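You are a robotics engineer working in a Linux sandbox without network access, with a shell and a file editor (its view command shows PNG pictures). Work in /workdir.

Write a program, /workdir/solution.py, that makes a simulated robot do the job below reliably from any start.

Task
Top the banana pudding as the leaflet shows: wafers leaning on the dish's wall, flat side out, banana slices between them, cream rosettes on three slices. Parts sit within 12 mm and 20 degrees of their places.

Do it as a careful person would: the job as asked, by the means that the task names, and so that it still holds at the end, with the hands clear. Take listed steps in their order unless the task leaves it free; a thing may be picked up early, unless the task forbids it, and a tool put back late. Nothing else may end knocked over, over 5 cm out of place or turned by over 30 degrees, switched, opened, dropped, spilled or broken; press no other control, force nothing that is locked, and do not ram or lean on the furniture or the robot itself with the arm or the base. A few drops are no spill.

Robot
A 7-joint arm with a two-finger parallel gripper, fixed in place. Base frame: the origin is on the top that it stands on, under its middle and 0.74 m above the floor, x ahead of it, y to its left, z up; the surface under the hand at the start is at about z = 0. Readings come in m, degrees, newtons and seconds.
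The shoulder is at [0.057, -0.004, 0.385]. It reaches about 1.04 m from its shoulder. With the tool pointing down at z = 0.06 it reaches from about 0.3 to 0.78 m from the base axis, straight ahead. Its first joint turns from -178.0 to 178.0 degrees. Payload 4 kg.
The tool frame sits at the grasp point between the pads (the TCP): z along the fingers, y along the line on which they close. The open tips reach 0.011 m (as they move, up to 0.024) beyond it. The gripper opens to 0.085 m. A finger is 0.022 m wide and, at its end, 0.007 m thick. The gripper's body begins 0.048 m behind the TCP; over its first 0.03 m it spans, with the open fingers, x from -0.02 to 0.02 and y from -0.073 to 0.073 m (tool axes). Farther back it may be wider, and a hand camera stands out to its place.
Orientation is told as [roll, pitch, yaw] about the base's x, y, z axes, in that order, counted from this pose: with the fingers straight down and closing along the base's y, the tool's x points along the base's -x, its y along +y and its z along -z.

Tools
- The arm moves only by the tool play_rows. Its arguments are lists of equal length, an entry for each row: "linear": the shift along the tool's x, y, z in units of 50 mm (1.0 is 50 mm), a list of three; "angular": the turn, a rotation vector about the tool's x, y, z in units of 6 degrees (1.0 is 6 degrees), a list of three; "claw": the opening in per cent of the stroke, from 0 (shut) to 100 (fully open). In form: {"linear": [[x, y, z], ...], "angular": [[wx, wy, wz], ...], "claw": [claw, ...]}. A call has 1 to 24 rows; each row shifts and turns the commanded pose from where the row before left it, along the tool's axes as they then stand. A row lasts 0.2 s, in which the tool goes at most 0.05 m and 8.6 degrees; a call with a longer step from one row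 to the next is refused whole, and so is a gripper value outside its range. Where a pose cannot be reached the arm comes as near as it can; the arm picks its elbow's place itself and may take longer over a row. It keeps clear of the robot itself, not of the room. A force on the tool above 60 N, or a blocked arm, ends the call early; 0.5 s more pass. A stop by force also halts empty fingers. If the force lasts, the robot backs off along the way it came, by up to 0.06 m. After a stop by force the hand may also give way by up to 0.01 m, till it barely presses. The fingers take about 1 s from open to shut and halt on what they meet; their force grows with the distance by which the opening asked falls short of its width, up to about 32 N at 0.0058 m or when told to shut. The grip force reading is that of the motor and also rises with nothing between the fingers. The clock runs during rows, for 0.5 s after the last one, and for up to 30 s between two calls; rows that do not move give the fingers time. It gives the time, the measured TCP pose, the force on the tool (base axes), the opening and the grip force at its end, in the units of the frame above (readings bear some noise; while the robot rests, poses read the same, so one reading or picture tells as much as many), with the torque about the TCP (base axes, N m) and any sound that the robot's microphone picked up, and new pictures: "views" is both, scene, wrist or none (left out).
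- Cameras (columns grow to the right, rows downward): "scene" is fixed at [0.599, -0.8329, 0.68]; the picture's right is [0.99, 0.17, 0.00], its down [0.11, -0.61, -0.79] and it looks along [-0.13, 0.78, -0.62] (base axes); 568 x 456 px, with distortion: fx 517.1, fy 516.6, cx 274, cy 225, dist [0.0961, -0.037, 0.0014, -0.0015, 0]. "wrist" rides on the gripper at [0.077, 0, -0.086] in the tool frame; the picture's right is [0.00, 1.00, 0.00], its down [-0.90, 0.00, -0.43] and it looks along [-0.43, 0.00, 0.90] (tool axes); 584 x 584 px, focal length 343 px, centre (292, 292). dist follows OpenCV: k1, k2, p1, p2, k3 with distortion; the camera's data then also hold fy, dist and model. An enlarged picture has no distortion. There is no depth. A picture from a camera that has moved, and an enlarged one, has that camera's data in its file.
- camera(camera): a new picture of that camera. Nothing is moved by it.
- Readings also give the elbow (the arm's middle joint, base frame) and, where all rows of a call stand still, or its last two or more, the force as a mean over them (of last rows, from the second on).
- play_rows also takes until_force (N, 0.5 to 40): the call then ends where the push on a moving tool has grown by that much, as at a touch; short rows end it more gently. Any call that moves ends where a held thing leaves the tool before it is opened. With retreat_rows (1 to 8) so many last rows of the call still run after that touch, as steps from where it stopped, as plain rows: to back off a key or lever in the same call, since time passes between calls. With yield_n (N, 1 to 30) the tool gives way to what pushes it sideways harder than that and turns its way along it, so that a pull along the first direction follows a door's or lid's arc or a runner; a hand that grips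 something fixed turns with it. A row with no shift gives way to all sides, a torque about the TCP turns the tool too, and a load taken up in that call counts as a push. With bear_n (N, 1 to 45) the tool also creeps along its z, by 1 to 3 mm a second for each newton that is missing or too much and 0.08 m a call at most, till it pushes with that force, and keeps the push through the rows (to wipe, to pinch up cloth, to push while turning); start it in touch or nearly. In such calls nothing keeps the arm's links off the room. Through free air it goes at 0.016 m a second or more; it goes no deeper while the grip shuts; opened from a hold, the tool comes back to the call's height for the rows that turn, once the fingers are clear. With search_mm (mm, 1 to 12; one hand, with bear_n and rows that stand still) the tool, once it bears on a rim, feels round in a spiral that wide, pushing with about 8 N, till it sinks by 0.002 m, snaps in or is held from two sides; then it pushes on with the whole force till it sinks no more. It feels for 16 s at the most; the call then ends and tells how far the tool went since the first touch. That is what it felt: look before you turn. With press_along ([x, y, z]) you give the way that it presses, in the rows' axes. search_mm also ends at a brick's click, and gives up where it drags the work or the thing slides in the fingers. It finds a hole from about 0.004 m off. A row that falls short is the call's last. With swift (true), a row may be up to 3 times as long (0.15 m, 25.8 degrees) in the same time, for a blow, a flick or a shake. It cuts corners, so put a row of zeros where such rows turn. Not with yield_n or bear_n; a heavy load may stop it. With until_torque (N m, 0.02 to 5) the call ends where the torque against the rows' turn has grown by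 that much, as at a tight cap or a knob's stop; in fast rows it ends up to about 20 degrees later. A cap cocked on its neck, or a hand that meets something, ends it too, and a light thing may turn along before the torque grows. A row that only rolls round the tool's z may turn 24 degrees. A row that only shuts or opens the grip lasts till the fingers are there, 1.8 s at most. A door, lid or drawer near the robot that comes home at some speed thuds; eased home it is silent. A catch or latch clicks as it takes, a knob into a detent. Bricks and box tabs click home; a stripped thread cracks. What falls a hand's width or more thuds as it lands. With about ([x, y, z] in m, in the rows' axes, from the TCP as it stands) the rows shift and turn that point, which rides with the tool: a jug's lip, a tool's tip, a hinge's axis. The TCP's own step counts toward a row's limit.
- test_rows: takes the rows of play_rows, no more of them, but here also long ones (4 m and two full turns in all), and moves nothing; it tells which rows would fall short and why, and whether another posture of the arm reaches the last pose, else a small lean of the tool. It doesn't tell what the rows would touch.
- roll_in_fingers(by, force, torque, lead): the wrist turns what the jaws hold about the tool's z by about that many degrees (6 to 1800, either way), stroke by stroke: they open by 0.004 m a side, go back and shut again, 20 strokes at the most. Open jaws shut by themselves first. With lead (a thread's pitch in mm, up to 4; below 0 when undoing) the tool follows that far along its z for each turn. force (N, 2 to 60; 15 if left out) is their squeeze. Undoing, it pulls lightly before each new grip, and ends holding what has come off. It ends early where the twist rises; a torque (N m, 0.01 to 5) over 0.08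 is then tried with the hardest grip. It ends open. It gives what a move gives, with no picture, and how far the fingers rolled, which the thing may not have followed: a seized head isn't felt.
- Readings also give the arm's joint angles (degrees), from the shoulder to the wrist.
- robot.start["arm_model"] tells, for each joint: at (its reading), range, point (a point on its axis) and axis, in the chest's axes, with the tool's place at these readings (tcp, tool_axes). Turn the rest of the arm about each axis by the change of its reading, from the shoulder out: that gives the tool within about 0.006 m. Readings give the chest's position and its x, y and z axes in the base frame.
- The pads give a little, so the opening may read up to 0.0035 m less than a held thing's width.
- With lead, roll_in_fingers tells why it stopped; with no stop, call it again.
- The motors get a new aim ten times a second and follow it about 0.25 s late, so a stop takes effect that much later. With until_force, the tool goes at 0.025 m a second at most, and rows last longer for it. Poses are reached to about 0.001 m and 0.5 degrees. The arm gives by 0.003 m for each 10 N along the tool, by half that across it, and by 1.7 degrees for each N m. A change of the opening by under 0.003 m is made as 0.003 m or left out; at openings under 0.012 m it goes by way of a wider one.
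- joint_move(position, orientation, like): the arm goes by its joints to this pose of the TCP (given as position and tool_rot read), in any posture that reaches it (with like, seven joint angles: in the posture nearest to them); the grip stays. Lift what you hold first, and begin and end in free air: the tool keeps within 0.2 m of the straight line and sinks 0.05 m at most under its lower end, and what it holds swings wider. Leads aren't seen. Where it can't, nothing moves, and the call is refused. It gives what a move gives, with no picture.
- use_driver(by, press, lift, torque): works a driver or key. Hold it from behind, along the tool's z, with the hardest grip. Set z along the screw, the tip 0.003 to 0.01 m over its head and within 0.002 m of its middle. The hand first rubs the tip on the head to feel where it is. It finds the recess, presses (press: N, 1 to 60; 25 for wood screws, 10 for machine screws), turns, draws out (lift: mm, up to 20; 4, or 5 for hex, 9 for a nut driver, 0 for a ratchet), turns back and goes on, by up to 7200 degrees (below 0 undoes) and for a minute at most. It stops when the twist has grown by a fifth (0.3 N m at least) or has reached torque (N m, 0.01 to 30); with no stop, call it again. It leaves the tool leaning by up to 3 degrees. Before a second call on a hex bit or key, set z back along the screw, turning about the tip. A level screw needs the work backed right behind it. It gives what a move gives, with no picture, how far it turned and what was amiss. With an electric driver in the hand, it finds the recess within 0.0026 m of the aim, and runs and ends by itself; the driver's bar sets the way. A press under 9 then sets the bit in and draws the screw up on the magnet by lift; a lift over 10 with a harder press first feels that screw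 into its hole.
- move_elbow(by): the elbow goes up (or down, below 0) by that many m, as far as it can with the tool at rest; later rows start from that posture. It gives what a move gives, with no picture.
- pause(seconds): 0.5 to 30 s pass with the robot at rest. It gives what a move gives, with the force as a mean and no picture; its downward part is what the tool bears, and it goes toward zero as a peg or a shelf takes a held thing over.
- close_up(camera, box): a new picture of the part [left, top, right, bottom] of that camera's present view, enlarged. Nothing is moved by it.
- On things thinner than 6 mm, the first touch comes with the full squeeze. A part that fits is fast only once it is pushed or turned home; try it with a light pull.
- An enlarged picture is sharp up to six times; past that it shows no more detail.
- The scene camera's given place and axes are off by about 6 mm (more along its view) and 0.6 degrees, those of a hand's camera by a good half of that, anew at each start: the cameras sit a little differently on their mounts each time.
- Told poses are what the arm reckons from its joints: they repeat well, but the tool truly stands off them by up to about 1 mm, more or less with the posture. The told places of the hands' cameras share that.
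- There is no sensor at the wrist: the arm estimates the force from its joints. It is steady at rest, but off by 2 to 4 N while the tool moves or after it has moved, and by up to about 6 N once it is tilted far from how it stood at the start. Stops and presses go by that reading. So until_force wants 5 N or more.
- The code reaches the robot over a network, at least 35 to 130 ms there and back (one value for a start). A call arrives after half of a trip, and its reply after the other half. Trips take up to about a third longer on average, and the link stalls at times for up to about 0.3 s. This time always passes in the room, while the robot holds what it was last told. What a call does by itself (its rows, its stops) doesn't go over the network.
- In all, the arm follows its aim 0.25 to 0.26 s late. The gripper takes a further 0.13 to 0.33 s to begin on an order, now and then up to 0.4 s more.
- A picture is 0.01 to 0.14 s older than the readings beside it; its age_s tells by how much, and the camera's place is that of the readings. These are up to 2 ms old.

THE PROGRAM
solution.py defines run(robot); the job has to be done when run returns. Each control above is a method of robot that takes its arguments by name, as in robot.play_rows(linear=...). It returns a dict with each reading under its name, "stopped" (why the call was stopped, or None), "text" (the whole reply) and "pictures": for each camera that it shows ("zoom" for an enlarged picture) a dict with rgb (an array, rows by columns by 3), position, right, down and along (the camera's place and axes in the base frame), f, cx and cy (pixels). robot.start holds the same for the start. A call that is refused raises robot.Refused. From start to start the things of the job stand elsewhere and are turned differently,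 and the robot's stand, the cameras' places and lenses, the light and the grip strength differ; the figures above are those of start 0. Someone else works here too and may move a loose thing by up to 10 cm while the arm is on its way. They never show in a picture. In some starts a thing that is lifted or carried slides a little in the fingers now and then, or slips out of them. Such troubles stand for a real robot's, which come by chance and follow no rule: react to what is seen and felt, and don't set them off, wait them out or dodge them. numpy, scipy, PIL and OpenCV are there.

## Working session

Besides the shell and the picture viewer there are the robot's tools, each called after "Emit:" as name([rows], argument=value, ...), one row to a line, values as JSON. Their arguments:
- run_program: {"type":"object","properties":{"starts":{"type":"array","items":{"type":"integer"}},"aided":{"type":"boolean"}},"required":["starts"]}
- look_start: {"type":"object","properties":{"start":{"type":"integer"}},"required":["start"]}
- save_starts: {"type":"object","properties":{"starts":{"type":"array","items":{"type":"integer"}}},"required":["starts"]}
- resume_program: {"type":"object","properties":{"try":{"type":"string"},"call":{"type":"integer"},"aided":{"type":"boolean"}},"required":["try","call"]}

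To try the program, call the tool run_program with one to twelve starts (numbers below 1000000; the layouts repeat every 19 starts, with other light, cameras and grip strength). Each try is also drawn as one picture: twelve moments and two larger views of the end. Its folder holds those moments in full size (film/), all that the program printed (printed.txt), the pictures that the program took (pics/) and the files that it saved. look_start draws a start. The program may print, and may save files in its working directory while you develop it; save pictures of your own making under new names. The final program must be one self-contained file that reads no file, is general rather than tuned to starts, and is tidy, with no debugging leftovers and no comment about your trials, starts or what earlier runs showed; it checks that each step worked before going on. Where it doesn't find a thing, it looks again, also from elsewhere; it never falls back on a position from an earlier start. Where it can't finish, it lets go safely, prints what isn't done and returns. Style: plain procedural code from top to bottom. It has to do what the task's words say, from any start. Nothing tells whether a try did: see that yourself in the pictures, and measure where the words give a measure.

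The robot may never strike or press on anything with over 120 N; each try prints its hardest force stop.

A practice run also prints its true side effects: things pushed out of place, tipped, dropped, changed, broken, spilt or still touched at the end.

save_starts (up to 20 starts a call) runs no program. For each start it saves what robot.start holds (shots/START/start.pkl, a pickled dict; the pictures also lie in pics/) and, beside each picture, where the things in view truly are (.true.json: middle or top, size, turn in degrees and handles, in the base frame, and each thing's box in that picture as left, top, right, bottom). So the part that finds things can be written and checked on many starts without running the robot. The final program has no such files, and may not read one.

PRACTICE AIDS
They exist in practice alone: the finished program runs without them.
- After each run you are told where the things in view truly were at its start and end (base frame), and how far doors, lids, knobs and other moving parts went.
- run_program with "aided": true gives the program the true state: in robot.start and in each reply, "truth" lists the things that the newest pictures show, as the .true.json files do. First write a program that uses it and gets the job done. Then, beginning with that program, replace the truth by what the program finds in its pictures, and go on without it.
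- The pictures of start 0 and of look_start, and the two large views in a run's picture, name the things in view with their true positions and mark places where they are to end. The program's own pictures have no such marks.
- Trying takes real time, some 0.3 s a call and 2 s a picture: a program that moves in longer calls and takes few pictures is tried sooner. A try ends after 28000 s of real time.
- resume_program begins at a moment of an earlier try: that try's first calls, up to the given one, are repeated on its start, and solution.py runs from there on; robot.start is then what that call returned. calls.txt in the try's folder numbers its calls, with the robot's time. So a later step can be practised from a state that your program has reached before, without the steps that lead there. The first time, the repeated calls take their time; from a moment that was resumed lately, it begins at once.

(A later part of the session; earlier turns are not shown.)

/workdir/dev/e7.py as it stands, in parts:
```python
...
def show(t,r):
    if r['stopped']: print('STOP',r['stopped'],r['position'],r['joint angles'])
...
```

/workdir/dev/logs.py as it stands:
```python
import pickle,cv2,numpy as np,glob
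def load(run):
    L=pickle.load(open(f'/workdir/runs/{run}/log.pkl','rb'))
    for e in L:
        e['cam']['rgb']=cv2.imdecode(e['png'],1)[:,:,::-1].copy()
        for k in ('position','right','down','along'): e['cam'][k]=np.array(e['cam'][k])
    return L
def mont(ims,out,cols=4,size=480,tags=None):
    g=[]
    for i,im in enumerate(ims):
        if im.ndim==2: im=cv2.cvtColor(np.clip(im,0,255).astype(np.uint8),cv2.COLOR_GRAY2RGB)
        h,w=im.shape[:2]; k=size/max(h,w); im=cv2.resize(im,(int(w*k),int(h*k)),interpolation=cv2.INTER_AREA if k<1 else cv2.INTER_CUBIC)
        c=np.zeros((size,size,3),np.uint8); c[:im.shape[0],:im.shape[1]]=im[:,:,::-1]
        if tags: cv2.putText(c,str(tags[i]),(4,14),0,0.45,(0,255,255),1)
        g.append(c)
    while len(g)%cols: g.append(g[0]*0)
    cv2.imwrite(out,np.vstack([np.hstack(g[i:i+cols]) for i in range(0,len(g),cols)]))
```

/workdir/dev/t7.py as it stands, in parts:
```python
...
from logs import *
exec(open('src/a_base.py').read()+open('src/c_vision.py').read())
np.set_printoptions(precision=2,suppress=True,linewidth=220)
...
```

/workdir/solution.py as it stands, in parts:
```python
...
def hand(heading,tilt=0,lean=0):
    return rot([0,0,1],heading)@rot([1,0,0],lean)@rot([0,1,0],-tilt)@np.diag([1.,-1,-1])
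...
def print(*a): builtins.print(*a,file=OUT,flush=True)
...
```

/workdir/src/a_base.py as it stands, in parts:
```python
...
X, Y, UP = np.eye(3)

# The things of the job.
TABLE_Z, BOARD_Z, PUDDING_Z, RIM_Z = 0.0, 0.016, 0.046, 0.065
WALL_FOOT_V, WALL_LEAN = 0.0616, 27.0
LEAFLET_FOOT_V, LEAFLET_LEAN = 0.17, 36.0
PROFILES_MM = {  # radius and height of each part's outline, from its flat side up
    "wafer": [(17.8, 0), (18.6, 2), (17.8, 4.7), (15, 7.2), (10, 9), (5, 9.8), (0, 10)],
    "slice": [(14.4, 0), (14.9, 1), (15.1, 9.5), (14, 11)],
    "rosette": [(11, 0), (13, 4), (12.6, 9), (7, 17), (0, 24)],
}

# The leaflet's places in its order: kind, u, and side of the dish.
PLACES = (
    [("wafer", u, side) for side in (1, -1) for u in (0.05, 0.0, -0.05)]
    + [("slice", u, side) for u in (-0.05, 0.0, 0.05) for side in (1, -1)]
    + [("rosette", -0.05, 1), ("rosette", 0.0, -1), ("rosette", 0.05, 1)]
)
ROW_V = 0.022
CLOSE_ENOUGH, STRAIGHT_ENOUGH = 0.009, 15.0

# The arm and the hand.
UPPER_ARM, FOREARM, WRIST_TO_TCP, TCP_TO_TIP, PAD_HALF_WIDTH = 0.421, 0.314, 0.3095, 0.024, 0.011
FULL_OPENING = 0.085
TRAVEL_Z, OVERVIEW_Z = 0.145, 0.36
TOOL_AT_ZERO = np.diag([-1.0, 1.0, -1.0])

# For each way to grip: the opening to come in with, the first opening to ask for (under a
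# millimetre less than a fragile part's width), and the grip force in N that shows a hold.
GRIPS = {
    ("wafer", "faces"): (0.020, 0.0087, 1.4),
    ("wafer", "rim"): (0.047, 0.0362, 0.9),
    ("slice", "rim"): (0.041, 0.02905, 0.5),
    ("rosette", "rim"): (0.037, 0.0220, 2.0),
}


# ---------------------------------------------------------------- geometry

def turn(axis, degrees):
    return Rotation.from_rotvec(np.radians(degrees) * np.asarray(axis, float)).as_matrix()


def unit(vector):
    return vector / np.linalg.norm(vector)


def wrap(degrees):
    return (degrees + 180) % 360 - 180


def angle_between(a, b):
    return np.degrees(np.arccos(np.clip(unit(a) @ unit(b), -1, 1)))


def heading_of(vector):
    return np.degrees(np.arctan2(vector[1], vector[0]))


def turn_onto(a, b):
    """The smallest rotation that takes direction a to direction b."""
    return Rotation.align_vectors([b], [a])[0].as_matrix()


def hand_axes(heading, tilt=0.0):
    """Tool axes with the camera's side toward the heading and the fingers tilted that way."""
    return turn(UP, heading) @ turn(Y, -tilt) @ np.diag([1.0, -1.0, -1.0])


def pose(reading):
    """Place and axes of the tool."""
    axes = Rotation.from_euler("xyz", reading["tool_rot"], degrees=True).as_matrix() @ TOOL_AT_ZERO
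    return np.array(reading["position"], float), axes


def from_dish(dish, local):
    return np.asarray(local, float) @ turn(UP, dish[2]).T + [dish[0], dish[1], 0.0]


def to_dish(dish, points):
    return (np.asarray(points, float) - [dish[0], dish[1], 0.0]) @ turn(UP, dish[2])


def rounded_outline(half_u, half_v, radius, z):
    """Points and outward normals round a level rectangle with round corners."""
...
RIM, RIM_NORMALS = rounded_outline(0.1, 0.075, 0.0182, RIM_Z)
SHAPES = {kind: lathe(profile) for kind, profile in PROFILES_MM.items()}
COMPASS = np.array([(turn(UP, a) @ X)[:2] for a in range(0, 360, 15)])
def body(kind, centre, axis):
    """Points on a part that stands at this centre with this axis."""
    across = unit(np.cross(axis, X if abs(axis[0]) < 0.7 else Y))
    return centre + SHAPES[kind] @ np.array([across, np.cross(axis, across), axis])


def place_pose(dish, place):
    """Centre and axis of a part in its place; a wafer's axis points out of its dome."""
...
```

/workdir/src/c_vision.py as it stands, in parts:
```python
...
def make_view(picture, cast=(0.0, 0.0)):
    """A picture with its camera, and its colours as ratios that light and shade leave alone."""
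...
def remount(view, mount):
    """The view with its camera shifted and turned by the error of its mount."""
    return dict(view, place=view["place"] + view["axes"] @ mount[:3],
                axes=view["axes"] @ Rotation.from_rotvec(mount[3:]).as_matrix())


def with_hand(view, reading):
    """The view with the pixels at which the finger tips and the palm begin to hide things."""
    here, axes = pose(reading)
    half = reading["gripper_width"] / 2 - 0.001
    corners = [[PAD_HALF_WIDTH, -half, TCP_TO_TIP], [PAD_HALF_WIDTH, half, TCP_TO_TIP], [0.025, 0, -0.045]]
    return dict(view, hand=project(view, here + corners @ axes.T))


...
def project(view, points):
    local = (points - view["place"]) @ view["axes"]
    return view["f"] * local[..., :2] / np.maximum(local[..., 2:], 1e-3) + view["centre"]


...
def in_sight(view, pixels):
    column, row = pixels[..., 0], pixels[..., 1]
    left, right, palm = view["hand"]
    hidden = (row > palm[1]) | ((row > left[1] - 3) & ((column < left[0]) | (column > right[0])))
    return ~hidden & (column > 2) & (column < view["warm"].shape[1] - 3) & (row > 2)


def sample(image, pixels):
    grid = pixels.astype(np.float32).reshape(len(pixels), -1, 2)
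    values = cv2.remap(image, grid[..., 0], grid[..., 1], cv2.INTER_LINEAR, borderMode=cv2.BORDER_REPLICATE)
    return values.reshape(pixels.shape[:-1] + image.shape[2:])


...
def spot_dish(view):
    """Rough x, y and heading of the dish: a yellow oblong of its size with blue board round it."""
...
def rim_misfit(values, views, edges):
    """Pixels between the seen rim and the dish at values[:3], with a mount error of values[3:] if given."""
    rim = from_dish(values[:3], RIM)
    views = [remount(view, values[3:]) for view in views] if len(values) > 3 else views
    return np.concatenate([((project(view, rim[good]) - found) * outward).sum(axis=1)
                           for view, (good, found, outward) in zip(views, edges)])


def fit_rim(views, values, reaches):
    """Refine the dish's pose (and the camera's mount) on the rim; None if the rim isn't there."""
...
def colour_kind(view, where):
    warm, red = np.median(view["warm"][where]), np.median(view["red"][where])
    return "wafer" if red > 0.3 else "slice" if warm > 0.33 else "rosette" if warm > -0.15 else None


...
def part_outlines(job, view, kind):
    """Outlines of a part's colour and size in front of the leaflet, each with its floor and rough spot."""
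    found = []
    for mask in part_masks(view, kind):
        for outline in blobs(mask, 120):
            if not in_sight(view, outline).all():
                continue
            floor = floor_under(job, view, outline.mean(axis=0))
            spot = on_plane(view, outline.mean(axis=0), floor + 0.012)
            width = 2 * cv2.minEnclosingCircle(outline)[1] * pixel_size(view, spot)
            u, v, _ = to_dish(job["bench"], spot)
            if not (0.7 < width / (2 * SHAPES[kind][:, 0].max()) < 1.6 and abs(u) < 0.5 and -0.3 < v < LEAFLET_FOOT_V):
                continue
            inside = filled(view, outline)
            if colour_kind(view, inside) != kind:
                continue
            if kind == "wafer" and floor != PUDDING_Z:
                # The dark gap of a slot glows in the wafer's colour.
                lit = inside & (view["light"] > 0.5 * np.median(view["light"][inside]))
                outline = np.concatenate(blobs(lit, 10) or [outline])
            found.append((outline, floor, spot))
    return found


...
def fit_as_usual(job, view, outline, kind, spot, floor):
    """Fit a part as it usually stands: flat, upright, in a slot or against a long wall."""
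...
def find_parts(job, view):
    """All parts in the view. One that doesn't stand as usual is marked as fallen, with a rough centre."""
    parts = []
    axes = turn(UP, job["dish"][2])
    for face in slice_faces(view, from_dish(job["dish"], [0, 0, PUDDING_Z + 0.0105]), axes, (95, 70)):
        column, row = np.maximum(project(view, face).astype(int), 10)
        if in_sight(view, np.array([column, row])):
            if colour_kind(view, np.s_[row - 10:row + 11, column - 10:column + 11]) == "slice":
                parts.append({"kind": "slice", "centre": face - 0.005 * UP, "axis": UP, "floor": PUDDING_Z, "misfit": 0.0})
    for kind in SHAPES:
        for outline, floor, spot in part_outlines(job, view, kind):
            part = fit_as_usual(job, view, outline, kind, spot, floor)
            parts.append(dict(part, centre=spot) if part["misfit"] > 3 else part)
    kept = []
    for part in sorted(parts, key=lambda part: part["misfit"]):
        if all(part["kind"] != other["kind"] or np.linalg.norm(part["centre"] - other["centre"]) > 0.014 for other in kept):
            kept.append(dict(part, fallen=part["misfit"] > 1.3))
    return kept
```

```bash
cd /workdir; cat > src/b_motion.py <<'E'
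# ---------------------------------------------------------------- moving

def play(job, linear, angular, **options):
    claw = [100 * job["opening"] / FULL_OPENING] * len(linear)
    job["reading"] = job["robot"].play_rows(linear=linear, angular=angular, claw=claw, **options)
    return job["reading"]


def jaws(job, opening):
    job["opening"] = opening
    return play(job, [[0, 0, 0]], [[0, 0, 0]])


def grip_force(job):
    return np.mean([jaws(job, job["opening"])["grasp_force"] for _ in range(4)])


def is_at(job, position, axes, within):
    here, now = pose(job["reading"])
    return np.linalg.norm(position - here) < within and Rotation.from_matrix(now.T @ axes).magnitude() < 12 * within


def move(job, position, axes, step=0.04, within=0.003, **options):
    """Go straight to a pose. False if the hand meets something or doesn't get there."""
    for _ in range(5):
        here, now = pose(job["reading"])
        shift, twist = position - here, Rotation.from_matrix(now.T @ axes).as_rotvec()
        rows = int(max(np.linalg.norm(shift) / step, np.degrees(np.linalg.norm(twist)) / 8)) + 1
        linear = [(shift @ now @ Rotation.from_rotvec(twist * row / rows).as_matrix() / rows / 0.05).tolist()
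                  for row in range(min(rows, 23))]
        angular = [(np.degrees(twist) / rows / 6).tolist()] * len(linear)
        stopped = play(job, linear + [[0, 0, 0]], angular + [[0, 0, 0]], **options)["stopped"]
        if is_at(job, position, axes, within):
            return True
        # A part that only slides in the fingers also stops the call, so the hold is checked by sight.
        if stopped and "left the tool" not in stopped:
            return False
    return is_at(job, position, axes, 2 * within)


def creep(job, position, axes):
    """Go the last bit of the way, slowly and ready to stop at a touch."""
    return move(job, position, axes, step=0.005, within=0.001, until_force=8)


def raised(position):
    return np.array([position[0], position[1], max(position[2], TRAVEL_Z)])


def rise(job):
    here, axes = pose(job["reading"])
    return here[2] > TRAVEL_Z - 0.004 or move(job, raised(here), axes, step=0.02)


def wrist_turn(position, axes):
    """About how far the last joint stands from the middle of its range at this pose."""
    return wrap(heading_of(axes[:, 1]) + 90 - heading_of(position - SHOULDER))


def reachable(position, axes):
    spans = [np.linalg.norm(p - WRIST_TO_TCP * axes[:, 2] - SHOULDER) for p in (position, raised(position))]
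    bent_back = -axes[:2, 2] @ unit((position - SHOULDER)[:2])
    return REACH[0] < min(spans) and max(spans) < REACH[1] and bent_back < 0.65 and abs(wrist_turn(position, axes)) < 150


def travel(job, position, axes, within=0.003):
    """Go to a pose by way of the travel height, turning the wrist the way round that it can turn."""
    if not rise(job):
        return False
    if abs(wrist_turn(position, axes) - wrist_turn(*pose(job["reading"]))) > 140:
        middle = from_dish(job["dish"], [0, 0, TRAVEL_Z])
        move(job, middle, hand_axes(heading_of(middle - SHOULDER)))
    if position[2] < TRAVEL_Z and not move(job, raised(position), axes):
        return False
    return move(job, position, axes, within=within)


def go_overhead(job, x, y, heading):
    """Go high over a spot with the elbow up and the wrist near the middle of its range."""
    here, axes = pose(job["reading"])
    move(job, np.array([here[0], here[1], OVERVIEW_Z]), axes)
    position, axes = np.array([x, y, OVERVIEW_Z]), hand_axes(heading)
    try:
        job["reading"] = job["robot"].joint_move(
            position=position.tolist(),
            orientation=Rotation.from_matrix(axes @ TOOL_AT_ZERO).as_euler("xyz", degrees=True).tolist(),
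            like=[heading_of(position - SHOULDER), 30, 0, 80, 0, 70, wrist_turn(position, axes)])
    except job["robot"].Refused:
        move(job, position, axes)


E
cat > src/d_plan.py <<'E'
# ---------------------------------------------------------------- choosing how to hold a part

def obstacles(job, but):
    """Points on the dish, the leaflet, the wafers' slots and all parts but one."""
    u, up = np.meshgrid(np.arange(-0.26, 0.27, 0.02), np.arange(0, 0.34, 0.02))
    leaflet = np.outer(u, X) + np.outer(up, turn(X, -LEAFLET_LEAN) @ UP) + LEAFLET_FOOT_V * Y
    points = [from_dish(job["dish"], DISH), from_dish(job["bench"], leaflet)]
    points += [from_dish(slot, SLOT) for slot in job["slots"]]
    points += [body(part["kind"], part["centre"], part["axis"])[::2] for part in job["parts"] if part is not but]
    return np.concatenate(points)


def clearance(position, axes, opening, points):
    """The least gap between these points and the hand as it comes down to a pose."""
    local = np.concatenate([(points - position - height * UP) @ axes for height in (0, 0.015, 0.03)])
    local[:, 1] = np.abs(local[:, 1])
    boxes = np.concatenate([FINGER_BOXES + opening / 2 * Y, HAND_BOXES])
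    return min(np.maximum(low - local, local - high).max(axis=1).min() for low, high in boxes)


def best_first(job, poses, opening, points):
    """The poses that the hand can take. Roomy ones with an upright hand that needs little turning come first."""
    heading, scored = heading_of(pose(job["reading"])[1][:, 1]), []
    for position, axes in poses:
        if axes[2, 2] > -0.45 or axes[2, 0] < -0.51 or abs(axes[2, 1]) > 0.55 or not reachable(position, axes):
            continue
        gap = clearance(position, axes, opening, points[np.linalg.norm(points - position, axis=1) < 0.25])
        if gap > 0.0005:
            effort = angle_between(axes[:, 2], -UP) + 0.1 * abs(wrap(heading_of(axes[:, 1]) - heading))
            scored.append((effort + 6000 * max(0, 0.005 - gap), position, axes))
    return [(position, axes) for _, position, axes in sorted(scored, key=lambda entry: entry[0])]


def grip_of(part):
    return part["kind"], "faces" if part["kind"] == "wafer" and abs(part["axis"][2]) < 0.7 else "rim"


def grip_poses(job, part):
    """Poses of the hand that take a standing wafer by the top of its faces, and all else by the rim."""
    centre, axis, poses = part["centre"], part["axis"], []
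    if grip_of(part)[1] == "faces":
        down = unit(axis * axis[2] - UP)
        for across in (axis, -axis):
            for tilt in TILTS:
                axes = np.c_[np.cross(across, down), across, down] @ turn(Y, tilt)
                poses.append((centre - 0.0305 * axes[:, 2] - 0.0004 * axis, axes))
        return poses
    widest = centre - WIDEST_BELOW_CENTRE[part["kind"]] * axis
    level = abs(axis[2]) > 0.95
    for heading in job["dish"][2] + np.arange(0, 360, 15) if level else heading_of(axis) + np.array([0, 180]):
        for tilt in TILTS:
            # The pads' lowest corner goes just over the floor, and just past the part's widest line.
            axes, lower = hand_axes(heading, tilt), 1 if tilt < 0 else -1
            past = min(PAD_HALF_WIDTH * np.cos(np.radians(tilt)), 0.002 / max(np.tan(np.radians(abs(tilt))), 0.01))
            corner = widest + lower * past * turn(UP, heading) @ X
            corner[2] = max(part["floor"] + 0.0013, widest[2] - 0.009)
            poses.append((corner - axes @ [lower * PAD_HALF_WIDTH, 0, TCP_TO_TIP], axes))
    return poses


def release_poses(part, grip, centre, axis):
    """Poses of the hand that bring a part, taken at the pose grip, to this centre and axis."""
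    if part["kind"] == "slice" and part["axis"] @ axis < 0:
        axis = -axis
    changes = [turn(axis, spin) @ turn_onto(part["axis"], axis) for spin in range(0, 360, 5)]
    return [(centre + change @ (grip[0] - part["centre"]), change @ grip[1]) for change in changes]


def aim_for(job, place):
    """Centre and axis at which a part is let go: just clear of what is to bear it."""
    centre, axis = place_pose(job["dish"], place)
    if place[0] == "wafer":
        return centre + 0.0015 * unit(UP - axis * axis[2]) + 0.0011 * axis, axis
    if place[0] == "rosette":
        centre[:2] = job["filled"]["slice", *place[1:]]["centre"][:2]
    return centre + 0.0025 * UP, axis


def plan_release(job, part, grip, place):
    poses = release_poses(part, grip, *aim_for(job, place))
    choices = best_first(job, poses, GRIPS[grip_of(part)][1] + LET_GO, obstacles(job, part))
    return choices[0] if choices else None


def plan_grip(job, part, place):
    """The best pose at which to take the part so that it can be set into its place, or None."""
    for grip in best_first(job, grip_poses(job, part), GRIPS[grip_of(part)][0], obstacles(job, part)):
        if plan_release(job, part, grip, place):
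            return grip
    return None


E
cat > src/e_steps.py <<'E'
# ---------------------------------------------------------------- finding the dish and the parts

def search_for_dish(job):
    """Rough poses of the dish: from the fixed camera, then from over the table with the hand's."""
    picture = job["robot"].camera(camera="scene")["pictures"]["scene"]
    yield spot_dish(make_view(picture))
    for bearing in (0, 35, -35, 70, -70):
        go_overhead(job, *(0.5 * turn(UP, bearing) @ X)[:2], bearing)
        yield spot_dish(look(job))


def look_at_dish(job, turned=0):
    travel(job, from_dish(job["dish"], [0, 0, INSPECTION_Z]), hand_axes(job["dish"][2] + turned))
    return look(job)


def set_dish(job, dish):
    """Note where the dish stands; the parts in it have moved with it."""
    for part in job["parts"]:
        if part["floor"] >= PUDDING_Z:
            part["centre"] = from_dish(dish, to_dish(job["dish"], part["centre"]))
            part["axis"] = turn(UP, dish[2] - job["dish"][2]) @ part["axis"]
    job["dish"] = dish


def find_dish(job):
    for rough in search_for_dish(job):
        if rough is None:
            continue
        set_dish(job, rough)
        go_overhead(job, *rough)
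        closer = spot_dish(look(job))
        set_dish(job, rough if closer is None else closer)
        dish = fit_rim([look_at_dish(job)], job["dish"], (24, 12, 6, 3))
        if dish is not None:
            set_dish(job, dish)
            return
    raise RuntimeError("the dish is not to be seen")


def follow_dish(job, view):
    """Check the dish's pose in a view. False if it has been moved so far that it had to be found anew."""
    dish = fit_rim([view], job["dish"], (12, 6, 3))
    if dish is None:
        find_dish(job)
    else:
        set_dish(job, dish)
    return dish is not None


def calibrate(job):
    """Find the dish, and from three views of it the hand camera's mount and colour cast."""
    for _ in range(3):
        find_dish(job)
        views = [look_at_dish(job, turned) for turned in (80, -80, 0)]
        values = fit_rim(views, np.r_[job["dish"], np.zeros(6)], (16, 8, 4, 3))
        if values is not None:
            job["dish"] = job["bench"] = values[:3]
            job["mount"] = values[3:]
            pudding = project(views[2], from_dish(job["dish"], rounded_outline(0.06, 0.04, 0.01, PUDDING_Z)[0]))
            job["cast"] = [np.median(sample(views[2][name], pudding)) - usual for name, usual in PUDDING_COLOUR.items()]
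            return
    raise RuntimeError("the views of the dish don't agree")


def note_parts(job, view):
    """Update the list of parts from a view, and return those that it shows."""
    seen = find_parts(job, view)
    hidden = [part for part in job["parts"]
              if not in_sight(view, project(view, body(part["kind"], part["centre"], part["axis"]))).all()]
    job["parts"] = distinct(seen + hidden)
    for part in seen:
        if grip_of(part)[1] == "faces" and part["floor"] == BOARD_Z and not part["fallen"]:
            others = [slot for slot in job["slots"] if np.linalg.norm(slot[:2] - part["centre"][:2]) > 0.02]
            job["slots"] = others + [np.r_[part["centre"][:2], heading_of(part["axis"])]]
    return seen


def sits_in(job, part, place):
    centre, axis = place_pose(job["dish"], place)
    return (part["kind"] == place[0] and not part["fallen"] and np.linalg.norm(part["centre"] - centre) < CLOSE_ENOUGH
            and angle_between(part["axis"], axis) < STRAIGHT_ENOUGH)


def inspect_dish(job, expected):
    """See which places are filled, from more sides if one of the expected ones seems empty."""
    before, filled, seen = job["filled"], {}, []
    jaws(job, FULL_OPENING)
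    for turned in (0, 60, -60):
        view = look_at_dish(job, turned)
        if not follow_dish(job, view):
            view = look_at_dish(job, turned)
        seen += note_parts(job, view)
        filled = {place: part for part in seen[::-1] for place in PLACES if sits_in(job, part, place)}
        for _, u, side in [place for place in filled if place[0] == "rosette"]:
            if ("slice", u, side) in before:
                filled.setdefault(("slice", u, side), before["slice", u, side])
        if all(place in filled for place in expected):
            break
    job["filled"] = filled
    job["parts"] = distinct(job["parts"] + list(filled.values()))


def look_at_spot(job, spot, distance, turned=0):
    """Look down on a spot so that it shows clear of the fingers; None if the arm can't."""
    for tilt in (10, 20, 0, 30, -10, 40, -20):
        axes = hand_axes(job["dish"][2] + turned, tilt)
        position = spot - axes @ (CAMERA + distance * turn(Y, -10) @ UP)
        if position[2] > TRAVEL_Z - 0.03 and reachable(position, axes) and travel(job, position, axes):
            return look(job)
    return None


def loose(job, parts, kind):
    return [part for part in parts if part["kind"] == kind and not any(
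        other["kind"] == kind and np.linalg.norm(part["centre"] - other["centre"]) < SAME_PART
        for other in job["filled"].values())]


def candidates(job, place):
    """Parts for a place: strays in the dish first, then those on the board and round it, nearest first."""
    kind, target = place[0], to_dish(job["dish"], place_pose(job["dish"], place)[0])
    yield from [part for part in loose(job, job["parts"], kind) if part["floor"] >= PUDDING_Z and not part["fallen"]]
    known = [part["centre"] for part in loose(job, job["parts"], kind) if not part["fallen"]]
    spots = [from_dish(job["bench"], [u, v, BOARD_Z]) for u, v in SEARCH_SPOTS]
    if known and np.linalg.norm(spots[1] - known[0]) < np.linalg.norm(spots[0] - known[0]):
        spots[:2] = spots[1::-1]
    for spot in spots:
        view = look_at_spot(job, spot, 0.3)
        seen = [part for part in loose(job, note_parts(job, view), kind) if not part["fallen"]] if view else []
        yield from sorted(seen, key=lambda part: np.abs(to_dish(job["dish"], part["centre"]) - target) @ [0.3, 1, 0])


# ---------------------------------------------------------------- handling a part

def along_pads(axes):
    """The way up in which the fingers slide past a part without pushing it."""
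    return unit(UP - axes[:, 1] * axes[2, 1])


def see_again(job, part):
    """The part as a new picture shows it, or None if it isn't there."""
    same = [other for other in note_parts(job, look(job)) if other["kind"] == part["kind"] and not other["fallen"]
            and np.linalg.norm(other["centre"] - part["centre"]) < SAME_PART]
    return same[0] if same else None


def close_in(job, part, place):
    """Hover over the part until a close look confirms the grip. Returns the part and that grip, or None."""
    for looks in range(4):
        grip = plan_grip(job, part, place)
        if grip is None:
            return None
        hover = grip[0] + HOVER * along_pads(grip[1])
        if looks and is_at(job, hover, grip[1], 0.008):
            return (part, grip) if move(job, hover, grip[1], within=0.001) else None
        rise(job)
        jaws(job, GRIPS[grip_of(part)][0])
        part = see_again(job, part) if travel(job, hover, grip[1]) else None
        if part is None:
            return None
    return None


def shows_between_fingers(job, view, part):
    column, row = project(view, part["centre"]).astype(int)
    return colour_kind(view, np.s_[row - 12:row + 13, column - 4:column + 5]) == part["kind"]


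def squeeze(job, part):
    """Close on the part, a hair further at each try, until the grip force shows a gentle hold."""
    _, ask, needed = GRIPS[grip_of(part)]
    for tries in range(12):
        jaws(job, ask)
        force = grip_force(job)
        if force > needed * (1 if tries < 4 else 0.7):
            return True
        # The jaws follow small changes badly, so each try begins from a wider opening.
        jaws(job, ask + 0.006 + 0.0003 * (tries % 4))
        if force < NO_TOUCH and tries == 0 and not shows_between_fingers(job, look(job), part):
            return False
        ask -= 0.00025 if force < NO_TOUCH else 0.00005
    return False


def let_go(job, part):
    """Open the fingers a little and draw them up off the part."""
    jaws(job, GRIPS[grip_of(part)][1] + LET_GO)
    job["held"] = None
    here, axes = pose(job["reading"])
    move(job, here + HOVER * along_pads(axes), axes, step=0.015)
    rise(job)


def slide_in_fingers(job, view, part, grip):
    """How far the held part has slid, from its front edge against the board; None if it is gone."""
    here, axes = pose(job["reading"])
    change = axes @ grip[1].T
    centre, axis = here + change @ (part["centre"] - grip[0]), change @ part["axis"]
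    slides = np.arange(0, 0.02, 0.0005)
    fronts = [project(view, body(part["kind"], centre - slide * change @ UP, axis))[:, 1].min() for slide in slides]
    left, right = view["hand"][:2, 0].astype(int)
    strip = (view["warm"][:, left:right] > -0.05) & (view["light"][:, left:right] > 25)
    start = int(fronts[0]) + 25
    if strip[start - 5:start + 15].mean() < 0.3:
        return None
    front = start - np.argmax(strip[start::-1].sum(axis=1) < 2)
    return slides[np.argmin(np.abs(np.array(fronts) - front))]


def check_on_the_way(job, part, grip):
    """Stop at the dish's end, where one picture shows its rim and the held part. Returns the slide, or None."""
    for _ in range(3):
        position, axes = from_dish(job["dish"], [-0.12, 0, TRAVEL_Z]), hand_axes(job["dish"][2])
        if not travel(job, position, axes):
            break
        dish, view = job["dish"], look(job)
        if follow_dish(job, view) and np.linalg.norm(job["dish"][:2] - dish[:2]) < 0.01:
            slide = slide_in_fingers(job, view, part, grip)
            return 0.0 if slide is None and grip_force(job) > 2 * NO_TOUCH else slide
    raise RuntimeError("the dish can't be approached")


def set_down(job, part, release):
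    """Lower the held part to a pose of the hand and let go, unless it meets something well before."""
    position, axes = release
    if not travel(job, position + 0.025 * UP, axes, within=0.0015):
        return False
    creep(job, position, axes)
    if not is_at(job, position, axes, 0.006):
        return False
    let_go(job, part)
    return True


def put_back(job):
    part, grip = job["held"]
    if not set_down(job, part, (grip[0] + 0.001 * UP, grip[1])):
        let_go(job, part)


def bring(job, part, place):
    """Take a part to its place. False if it was left untouched."""
    closed_in = close_in(job, part, place)
    if closed_in is None:
        return False
    part, grip = closed_in
    if not (creep(job, *grip) and squeeze(job, part)):
        let_go(job, part)
        return True
    job["held"] = part, grip
    job["parts"] = [other for other in job["parts"] if other is not part]
    slide = check_on_the_way(job, part, grip)
    if slide is None:
        job["held"] = None
        return True
    slid = dict(part, centre=part["centre"] - max(0, slide - 0.0015) * UP)
    release = plan_release(job, slid, grip, place)
    if release is None or not set_down(job, part, release):
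        put_back(job)
    return True


# ---------------------------------------------------------------- the job

def top_pudding(job):
    calibrate(job)
    tries = dict.fromkeys(PLACES, 0)
    inspect_dish(job, [])
    while True:
        open_places = [place for place in PLACES if place not in job["filled"] and tries[place] < MOST_TRIES
                       and (place[0] != "rosette" or ("slice", *place[1:]) in job["filled"])]
        if not open_places:
            return
        place = open_places[0]
        handled = any(bring(job, part, place) for part in candidates(job, place))
        tries[place] += 1 if handled else 2
        rise(job)
        inspect_dish(job, [place, *job["filled"]])


def run(robot):
    job = {
        "robot": robot, "reading": robot.start, "opening": FULL_OPENING, "held": None,
        "mount": np.zeros(6), "cast": (0.0, 0.0),  # errors of the hand's camera
        "dish": None, "bench": None,  # x, y and heading of the dish: now, and as it first stood on the board
        "parts": [], "slots": [], "filled": {},
    }
    try:
        top_pudding(job)
    except (RuntimeError, robot.Refused) as trouble:
        print("Stopped:", trouble)
        if job["held"]:
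            put_back(job)
        rise(job)
    for kind, u, side in PLACES:
        if (kind, u, side) not in job["filled"]:
            print(f"Not done: the {kind} at {1000 * u:+.0f} mm in the {'far' if side > 0 else 'near'} row.")
    if len(job["filled"]) == len(PLACES):
        print("The pudding is topped.")
E
python3 --version; python3 - <<'E'
s=open('src/a_base.py').read()
old=s[s.index('# The things of the job.'):s.index('# ---------------------------------------------------------------- geometry')]
new='''# The things of the job.
TABLE_Z, BOARD_Z, PUDDING_Z, RIM_Z = 0.0, 0.016, 0.046, 0.065
WALL_FOOT_V, WALL_LEAN = 0.0616, 27.0
LEAFLET_FOOT_V, LEAFLET_LEAN = 0.17, 36.0
PUDDING_COLOUR = {"warm": 0.58, "red": 0.12}
PROFILES_MM = {  # radius and height of each part's outline, from its flat side up
    "wafer": [(17.8, 0), (18.6, 2), (17.8, 4.7), (15, 7.2), (10, 9), (5, 9.8), (0, 10)],
    "slice": [(14.4, 0), (14.9, 1), (15.1, 9.5), (14, 11)],
    "rosette": [(11, 0), (13, 4), (12.6, 9), (7, 17), (0, 24)],
}
WIDEST_BELOW_CENTRE = {"wafer": 0.003, "slice": 0.0, "rosette": 0.0055}
SAME_PART = 0.014

# The leaflet's places in its order: kind, u, and side of the dish.
PLACES = (
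    [("wafer", u, side) for side in (1, -1) for u in (0.05, 0.0, -0.05)]
    + [("slice", u, side) for u in (-0.05, 0.0, 0.05) for side in (1, -1)]
    + [("rosette", -0.05, 1), ("rosette", 0.0, -1), ("rosette", 0.05, 1)]
)
ROW_V = 0.022
CLOSE_ENOUGH, STRAIGHT_ENOUGH = 0.009, 15.0
MOST_TRIES = 6

# Where to look for parts, as u and v: the board's two ends first.
SEARCH_SPOTS = [(-0.25, 0), (0.25, 0), (0, -0.13), (0, 0.08), (-0.25, -0.16), (0.25, -0.16), (-0.4, 0), (0.4, 0)]

# The arm and the hand.
SHOULDER, REACH = np.array([0.057, -0.004, 0.385]), (0.285, 0.705)
WRIST_TO_TCP, TCP_TO_TIP, PAD_HALF_WIDTH, FULL_OPENING = 0.3095, 0.024, 0.011, 0.085
CAMERA = np.array([0.077, 0, -0.086])
TOOL_AT_ZERO = np.diag([-1.0, 1.0, -1.0])
TRAVEL_Z, INSPECTION_Z, OVERVIEW_Z, HOVER = 0.145, 0.21, 0.36, 0.04
TILTS = range(-30, 61, 10)
# Boxes round the hand, as two corners in tool axes. A finger's y counts from the face of its pad.
FINGER_BOXES = np.array([[(-11, 0, 18), (11, 7.5, 24)], [(-11, 0, -14), (11, 15, 18)],
                         [(-20, 0, -48), (20, 30, -14)]]) / 1000
HAND_BOXES = np.array([[(-20, -73, -78), (20, 73, -48)], [(-45, -73, -250), (45, 73, -78)],
                       [(45, -25, -130), (110, 25, -70)]]) / 1000

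# For each way to grip: the opening to come in with, the first opening to ask for (under a
# millimetre less than a fragile part's width), and the grip force in N that shows a hold.
GRIPS = {
    ("wafer", "faces"): (0.020, 0.0087, 1.4),
    ("wafer", "rim"): (0.047, 0.0362, 0.9),
    ("slice", "rim"): (0.041, 0.02905, 0.5),
    ("rosette", "rim"): (0.037, 0.0220, 2.0),
}
NO_TOUCH, LET_GO = 0.2, 0.0073


'''
s=s.replace(old,new)
s=s.replace('''SHAPES = {kind''','''DISH = np.concatenate([rounded_outline(0.1 - inset, 0.075 - inset, 0.0182 - inset / 2, z)[0] for inset, z in
                       [(0, RIM_Z), (0.004, RIM_Z), (0.0087, 0.0555), (0.0134, PUDDING_Z), (0.014, 0.035)]])
SLOT = rounded_outline(0.008, 0.023, 0.002, 0.029)[0][::3]
SHAPES = {kind''')
open('src/a_base.py','w').write(s)
s=open('src/c_vision.py').read()
s=s.replace('"slice" if warm > 0.33 else','"slice" if warm > 0.28 else')
s=s.replace('''            if colour_kind(view, inside) != kind:
                continue
''','''            colour = colour_kind(view, inside)
            if colour is None or (colour == "wafer") != (kind == "wafer"):
                continue
''').replace("found.append((outline, floor, spot))","found.append((outline, floor, spot, colour))").replace("each with its floor and rough spot.","each with its floor, spot and colour.")
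old=s[s.index('    for kind in SHAPES:\n        for outline, floor'):]
new='''    for kind in SHAPES:
        for outline, floor, spot, colour in part_outlines(job, view, kind):
            part = fit_as_usual(job, view, outline, kind, spot, floor)
            # Glare can make a slice as pale as a rosette; then the shape has to tell.
            if colour == kind or part["misfit"] < 0.7:
                parts.append(dict(part, centre=spot) if part["misfit"] > 3 else part)
    return distinct([dict(part, fallen=part["misfit"] > 1.3) for part in sorted(parts, key=lambda part: part["misfit"])])


def distinct(parts):
    """The first of each group of sightings that are one and the same part."""
    kept = []
    for part in parts:
        if all(np.linalg.norm(part["centre"] - other["centre"]) > SAME_PART for other in kept):
            kept.append(part)
    return kept


'''
s=s.replace(old,new)
open('src/c_vision.py','w').write(s)
E
cat > dev/trace.py <<'E'


# ======== development harness
import pickle, builtins, time as _time, traceback
np.set_printoptions(precision=1, suppress=True, linewidth=200)
_OUT = open("out.txt", "w"); _LOG = []; _J = {}
def say(*a): builtins.print(*a, file=_OUT, flush=True)
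def _loc(p): return 1000 * to_dish(_J["job"]["bench"], p) if _J["job"]["bench"] is not None else 1000 * np.asarray(p)
def _tp(p): return p and "%s%s ax%s m%.2f" % (p["kind"], _loc(p["centre"]), np.round(100 * p["axis"] @ turn(UP, _J["job"]["bench"][2])), p["misfit"])
def _pose(g): return g and "%s h%.0f t%.0f l%.0f" % (_loc(g[0]), wrap(heading_of(g[1][:, 1]) + 90 - _J["job"]["dish"][2]), np.degrees(np.arcsin(g[1][2, 0])), np.degrees(np.arcsin(g[1][2, 1])))
def _truth(p):
    T = [t for t in _J.get("truth") or [] if p["kind"] in t["name"]]
    if not T: return ""
    t = min(T, key=lambda t: np.linalg.norm(t["centre"] - p["centre"]))
    return "true-seen %s tilt %s" % (_loc(t["centre"]) - _loc(p["centre"]), t.get("tilt"))
def _wrap(name, show):
    f = globals()[name]
    def g(*a, **k):
        if a and isinstance(a[0], dict) and "robot" in a[0]: _J["job"] = a[0]
        r = f(*a, **k); s = show(r, *a, **k)
        if s: say("%6.1f %s: %s" % (_J["job"]["reading"]["time"], name, s))
        return r
    globals()[name] = g
def look(job):
    r = job["robot"].camera(camera="wrist"); c = r["pictures"]["wrist"]; _J["truth"] = r.get("truth")
    import sys as _s
    f = _s._getframe(1); tag = f.f_code.co_name + "<" + f.f_back.f_code.co_name
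    _LOG.append(dict(tag="%.0f %s" % (r.get("time") or job["reading"]["time"], tag), truth=r.get("truth"), r={k: v for k, v in job["reading"].items() if k not in ("pictures", "truth", "text", "arm_model")},
                     job={k: job[k] for k in ("dish", "bench", "mount", "cast")}, cam={k: v for k, v in c.items() if k != "rgb"}, png=cv2.imencode(".png", c["rgb"][:, :, ::-1])[1]))
    return with_hand(remount(make_view(c, job["cast"]), job["mount"]), job["reading"])
_wrap("play", lambda r, job, lin, ang, **k: (r["stopped"] or "thud" in r["text"] or "crack" in r["text"]) and "STOP %s F%s %s %s" % (str(r["stopped"])[:70], np.array(r["wrist_force"]), _pose(pose(r)) if job["dish"] is not None else "", [l[:80] for l in r["text"].split("\n") if "thud" in l or "crack" in l]))
_wrap("move", lambda r, job, p, a, **k: (not r) and "FAILED to %s at %s %s" % (_pose((p, a)), _pose(pose(job["reading"])), job["reading"]["joint angles"]))
_wrap("grip_force", lambda r, job: "%.2f -> %.1f/%.2f" % (1000 * job["opening"], 1000 * job["reading"]["gripper_width"], r))
_wrap("find_dish", lambda r, job: "%s" % (job["dish"] * [1000, 1000, 1]))
_wrap("calibrate", lambda r, job: "%s mount %s cast %s" % (job["dish"] * [1000, 1000, 1], 1000 * job["mount"], 100 * np.array(job["cast"])))
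_wrap("follow_dish", lambda r, job, v: (not r or np.abs((job["dish"] - job["bench"]) * [1000, 1000, 2]).max() > 1.5) and "%s %s" % (r, (job["dish"] - job["bench"]) * [1000, 1000, 1]))
_wrap("see_again", lambda r, job, p: "%s -> %s %s" % (_tp(p), _tp(r), _truth(r or p)))
_wrap("plan_grip", lambda r, job, p, pl: r is None and "NONE for %s" % _tp(p))
_wrap("close_in", lambda r, job, p, pl: "%s %s" % (pl, r and _pose(r[1])))
_wrap("squeeze", lambda r, job, p: not r and "FAILED")
_wrap("shows_between_fingers", lambda r, *a: "%s" % r)
_wrap("slide_in_fingers", lambda r, *a: "%s" % (r if r is None else round(1000 * r, 1)))
_wrap("set_down", lambda r, job, p, rel: "%s %s" % (r, _pose(rel)))
_wrap("inspect_dish", lambda r, job, e: "%d filled; %s; missing %s" % (len(job["filled"]), e and _tp(job["filled"].get(e[0])), [p for p in e if p not in job["filled"]]))
_run = run
def run(robot):
    try: _run(robot)
    except BaseException: say(traceback.format_exc()); raise
    finally: pickle.dump(_LOG, open("log.pkl", "wb"))
E
cat > build.sh <<'E'
#!/bin/bash
cd /workdir; cat src/a_base.py src/b_motion.py src/c_vision.py src/d_plan.py src/e_steps.py > solution.py
for f in "$@"; do cat dev/$f.py >> solution.py; done
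python3 -c "import ast;ast.parse(open('solution.py').read())"; wc -l solution.py
E
chmod +x build.sh; ./build.sh trace; sed -i "s/exec(open('src\/a_base.py').read()+open('src\/c_vision.py').read())/exec(''.join(open(f).read() for f in sorted(glob.glob('src\/*.py'))))/" dev/t7.py; (python3 dev/t7.py 0 2 > tmp/o1.txt &  python3 dev/t7.py 1 2 > tmp/o2.txt; wait); cut -c1-150 tmp/o1.txt tmp/o2.txt | grep -v "^01" | grep -v "'wafer'"| head -60
```

```text
Python 3.13.15
973 solution.py
('rosette', 'board', 'FALSE', 'up') 8 err [244.46 355.91 383.75] misfit [1.95 5.35 8.33 8.44]
('rosette', 'board', 'ok', 'low') 2 err [1.04 1.57 1.63] misfit [0.45 0.52 0.59 0.59]
('rosette', 'board', 'ok', 'up') 111 err [0.91 1.51 1.62] misfit [0.28 0.53 0.79 0.96]
('rosette', 'dish', 'FALSE', 'up') 3 err [108.22 178.77 186.61] misfit [0.52 0.56 0.65 0.66]
('rosette', 'dish', 'ok', 'up') 21 err [0.98 1.44 1.51] misfit [0.23 0.54 1.15 1.76]
('rosette', 'table', 'FALSE', 'up') 1 err [269.67 269.67 269.67] misfit [8.93 8.93 8.93 8.93]
('slice', 'board', 'FALSE', 'up') 3 err [449.98 512.98 519.98] misfit [6.76 7.04 8.19 8.32]
('slice', 'board', 'ok', 'up') 186 err [0.93 1.81 2.17] misfit [0.2  0.35 0.6  1.79]
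('slice', 'dish', 'ok', 'low') 67 err [0.92 1.7  2.07] misfit [0. 0. 0. 0.]
('slice', 'dish', 'ok', 'up') 164 err [0.96 1.95 2.18] misfit [0. 0. 0. 0.]
0.06194906626944934 0.14521288871765137
('rosette', 'board', 'FALSE', 'up') 2 err [379.91 389.91 391.02] misfit [1.45 1.48 1.51 1.51]
('rosette', 'board', 'ok', 'low') 1 err [2.15 2.15 2.15] misfit [0.45 0.45 0.45 0.45]
('rosette', 'board', 'ok', 'up') 98 err [1.21 2.02 2.23] misfit [0.27 0.43 0.58 0.66]
('rosette', 'dish', 'FALSE', 'low') 1 err [156.22 156.22 156.22] misfit [4.3 4.3 4.3 4.3]
('rosette', 'dish', 'FALSE', 'up') 1 err [155.13 155.13 155.13] misfit [0.44 0.44 0.44 0.44]
('rosette', 'dish', 'ok', 'up') 14 err [1.35 1.94 2.07] misfit [0.35 0.44 0.7  0.71]
('rosette', 'table', 'FALSE', 'up') 1 err [253.14 253.14 253.14] misfit [7.45 7.45 7.45 7.45]
('slice', 'board', 'ok', 'low') 3 err [1.04 1.15 1.16] misfit [0.34 0.42 1.56 1.68]
('slice', 'board', 'ok', 'up') 154 err [1.37 2.13 2.49] misfit [0.16 0.35 0.6  0.72]
('slice', 'dish', 'ok', 'low') 31 err [1.88 2.42 2.5 ] misfit [0. 0. 0. 0.]
('slice', 'dish', 'ok', 'up') 152 err [1.69 2.48 2.81] misfit [0. 0. 0. 0.]
0.060829388726617875 0.13095664978027344
```

```bash
cd /workdir; sed -i 's/if colour == kind or part\["misfit"\] < 0.7:/if colour == kind or (kind == "slice" and part["misfit"] < 0.7):/' src/c_vision.py; sed -i 's/job\["filled"\]\["slice", \*place\[1:\]\]/job["filled"]["slice", place[1], place[2]]/' src/d_plan.py; ./build.sh trace
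```

```text
973 solution.py
```

Emit:
run_program(starts=[0], aided=true)

```text
start 0: the program ran to its end; ended at 78 s after 72 calls; force stops 0; side effects: none; picture: runs/015_start0/film.png
truly, at the start (base frame, m): large wafer middle [0.336, 0.194, 0.034], turned -45.0 degrees; thick banana slice middle [0.59, -0.272, 0.022], turned -45.0 degrees; large wafer middle [0.389, 0.141, 0.034], turned -45.0 degrees; thick banana slice middle [0.64, -0.322, 0.022], turned 10.0 degrees; large wafer middle [0.442, 0.088, 0.034], turned -45.0 degrees; thick banana slice middle [0.689, -0.371, 0.022], turned 65.0 degrees; large wafer middle [0.265, 0.124, 0.034], turned -45.0 degrees; thick banana slice middle [0.643, -0.219, 0.022], turned 120.0 degrees; large wafer middle [0.318, 0.071, 0.034], turned -45.0 degrees; thick banana slice middle [0.693, -0.269, 0.022], turned 175.0 degrees; large wafer middle [0.371, 0.018, 0.034], turned -45.0 degrees; thick banana slice middle [0.767, -0.32, 0.022], turned 56.0 degrees; frozen cream rosette middle [0.711, -0.152, 0.028], turned -45.0 degrees; frozen cream rosette middle [0.76, -0.202, 0.028], turned -45.0 degrees; frozen cream rosette middle [0.81, -0.251, 0.028], turned -45.0 degrees; pudding dish middle [0.534, -0.074, 0.041], turned -45.0 degrees
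truly, at the end (base frame, m): large wafer middle [0.336, 0.194, 0.035], turned -45.0 degrees; thick banana slice middle [0.59, -0.272, 0.022], turned -45.0 degrees; large wafer middle [0.387, 0.142, 0.034], turned -41.0 degrees; thick banana slice middle [0.64, -0.322, 0.022], turned 10.0 degrees; large wafer middle [0.442, 0.088, 0.035], turned -45.0 degrees; thick banana slice middle [0.689, -0.371, 0.022], turned 65.0 degrees; large wafer middle [0.265, 0.124, 0.035], turned -45.0 degrees; thick banana slice middle [0.643, -0.219, 0.022], turned 120.0 degrees; large wafer middle [0.318, 0.071, 0.035], turned -45.0 degrees; thick banana slice middle [0.693, -0.269, 0.022], turned 175.0 degrees; large wafer middle [0.371, 0.018, 0.035], turned -45.0 degrees; thick banana slice middle [0.767, -0.32, 0.022], turned 56.0 degrees; frozen cream rosette middle [0.711, -0.152, 0.028], turned -45.0 degrees; frozen cream rosette middle [0.76, -0.202, 0.028], turned -45.0 degrees; frozen cream rosette middle [0.81, -0.251, 0.028], turned -45.0 degrees; pudding dish middle [0.534, -0.074, 0.041], turned -45.0 degrees
Stopped: the dish can't be approached
Not done: the wafer at +50 mm in the far row.
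Not done: the wafer at +0 mm in the far row.
Not done: the wafer at -50 mm in the far row.
Not done: the wafer at +50 mm in the near row.
Not done: the wafer at +0 mm in the near row.
Not done: the wafer at -50 mm in the near row.
Not done: the slice at -50 mm in the far row.
Not done: the slice at -50 mm in the near row.
Not done: the slice at +0 mm in the far row.
Not done: the slice at +0 mm in the near row.
Not done: the slice at +50 mm in the far row.
Not done: the slice at +50 mm in the near row.
Not done: the rosette at -50 mm in the far row.
Not done: the rosette at +0 mm in the near row.
Not done: the rosette at +50 mm in the far row.
```

```bash
cd /workdir; cat runs/015_start0/out.txt; python3 - <<'E'
import sys; sys.path.insert(0,'dev')
from logs import *
L=load('015_start0')
idx=list(range(len(L)))[-8:]
mont([L[i]['cam']['rgb'] for i in idx],'tmp/m1.png',4,360,[L[i]['tag'] for i in idx])
E
```

```text
   8.2 find_dish: [534.7 -73.5 -44.9]
  19.9 calibrate: [533.6 -74.  -37. ] mount [ -10.6    0.3   -0.8   -5.1   63.4 -122.6] cast [8.3 3.7]
  21.7 inspect_dish: 0 filled; []; missing []
  28.7 see_again: wafer[-183.6   87.2   34.6] ax[   0. -100.    0.] m0.47 -> None true-seen [ 13.  -12.9  -0.6] tilt 90
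  28.7 close_in: ('wafer', 0.05, 1) None
  33.0 see_again: wafer[-257.9   87.1   34.6] ax[  -0. -100.    0.] m0.49 -> wafer[-244.9   86.4   34.6] ax[  -0. -100.    0.] m0.23 true-seen [ 0.  -1.7 -0.6] tilt 90
  37.0 see_again: wafer[-244.9   86.4   34.6] ax[  -0. -100.    0.] m0.23 -> wafer[-245.2   84.4   34.6] ax[  -1. -100.    0.] m0.30 true-seen [ 0.3  0.3 -0.6] tilt 90
  39.0 close_in: ('wafer', 0.05, 1) [-245.2   84.8   65.1] h-0 t0 l0
  45.7 grip_force: 8.70 -> 9.6/3.25
  54.5 find_dish: [533.2 -73.9 -37. ]
  54.5 follow_dish: False [-0.4  0.2 -0. ]
  61.4 find_dish: [533.4 -73.9 -37. ]
  61.4 follow_dish: False [-0.1  0.2  0. ]
  68.4 find_dish: [533.4 -74.  -37. ]
  68.4 follow_dish: False [-0.2  0.1  0. ]
  78.1 set_down: True [-245.2   84.8   66.1] h-0 t0 l0
```

View /workdir/tmp/m1.png

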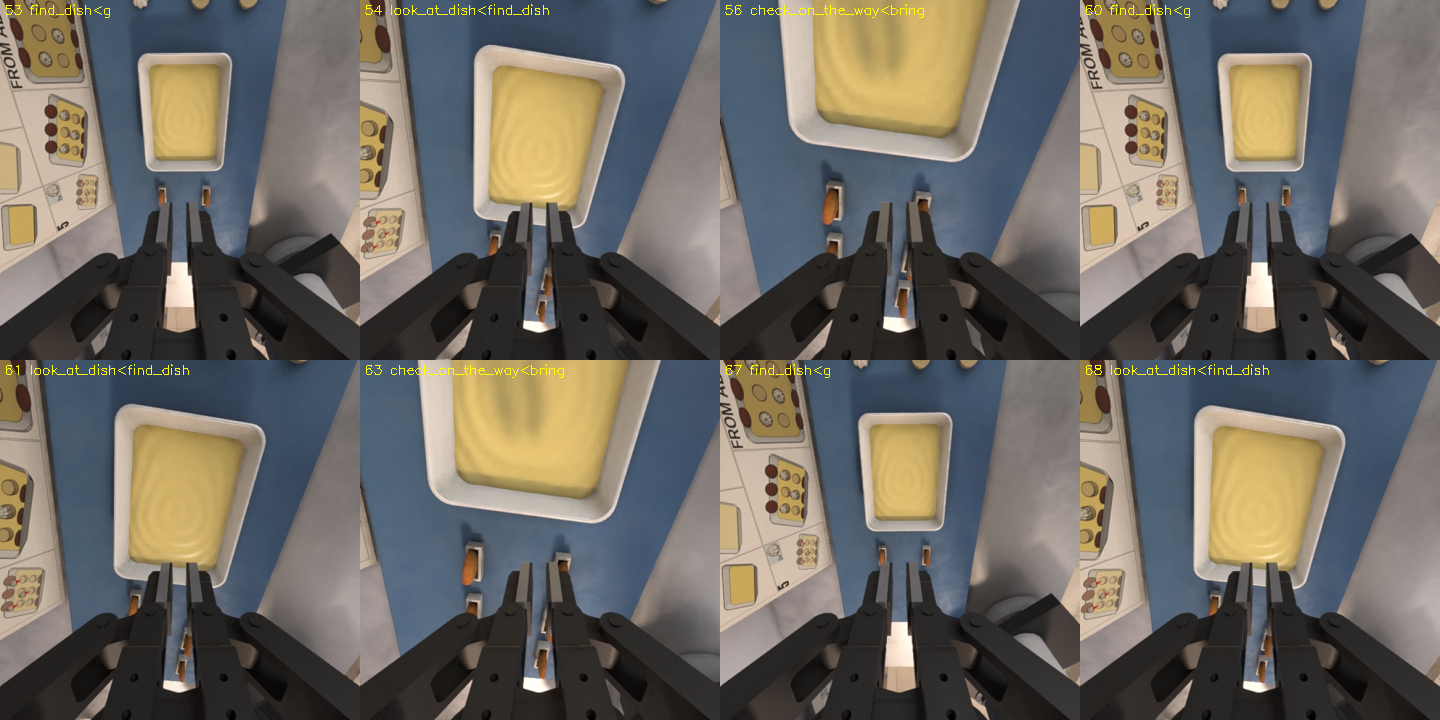

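```bash
cd /workdir; python3 - <<'E'
s=open('src/e_steps.py').read()
s=s.replace('''def look_at_dish(job, turned=0):
    travel(job, from_dish(job["dish"], [0, 0, INSPECTION_Z]), hand_axes(job["dish"][2] + turned))
''','''def look_at_dish(job, turned=0, u=0.0, z=INSPECTION_Z):
    travel(job, from_dish(job["dish"], [u, 0, z]), hand_axes(job["dish"][2] + turned))
''')
s=s.replace('''        views = [look_at_dish(job, turned) for turned in (80, -80, 0)]
''','''        views = [look_at_dish(job, turned) for turned in (80, -80)]
        views += [look_at_dish(job, 0, u, TRAVEL_Z) for u in (-0.12, 0.02)]
''').replace("from three views of it","from four views of it")
s=s.replace("pudding = project(views[2],","pudding = project(views[0],").replace("sample(views[2][name], pudding)","sample(views[0][name], pudding)")
open('src/e_steps.py','w').write(s)
s=open('src/c_vision.py').read()
s=s.replace('''    views = [remount(view, values[3:]) for view in views] if len(values) > 3 else views
    return np.concatenate([((project(view, rim[good]) - found) * outward).sum(axis=1)
                           for view, (good, found, outward) in zip(views, edges)])
''','''    views = [remount(view, values[3:]) for view in views] if len(values) > 3 else views
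    return np.concatenate([((project(view, rim[good]) - found) * outward).sum(axis=1)
                           for view, (good, found, outward) in zip(views, edges)])
''')
open('src/c_vision.py','w').write(s)
E
./build.sh trace
```

```text
974 solution.py
```

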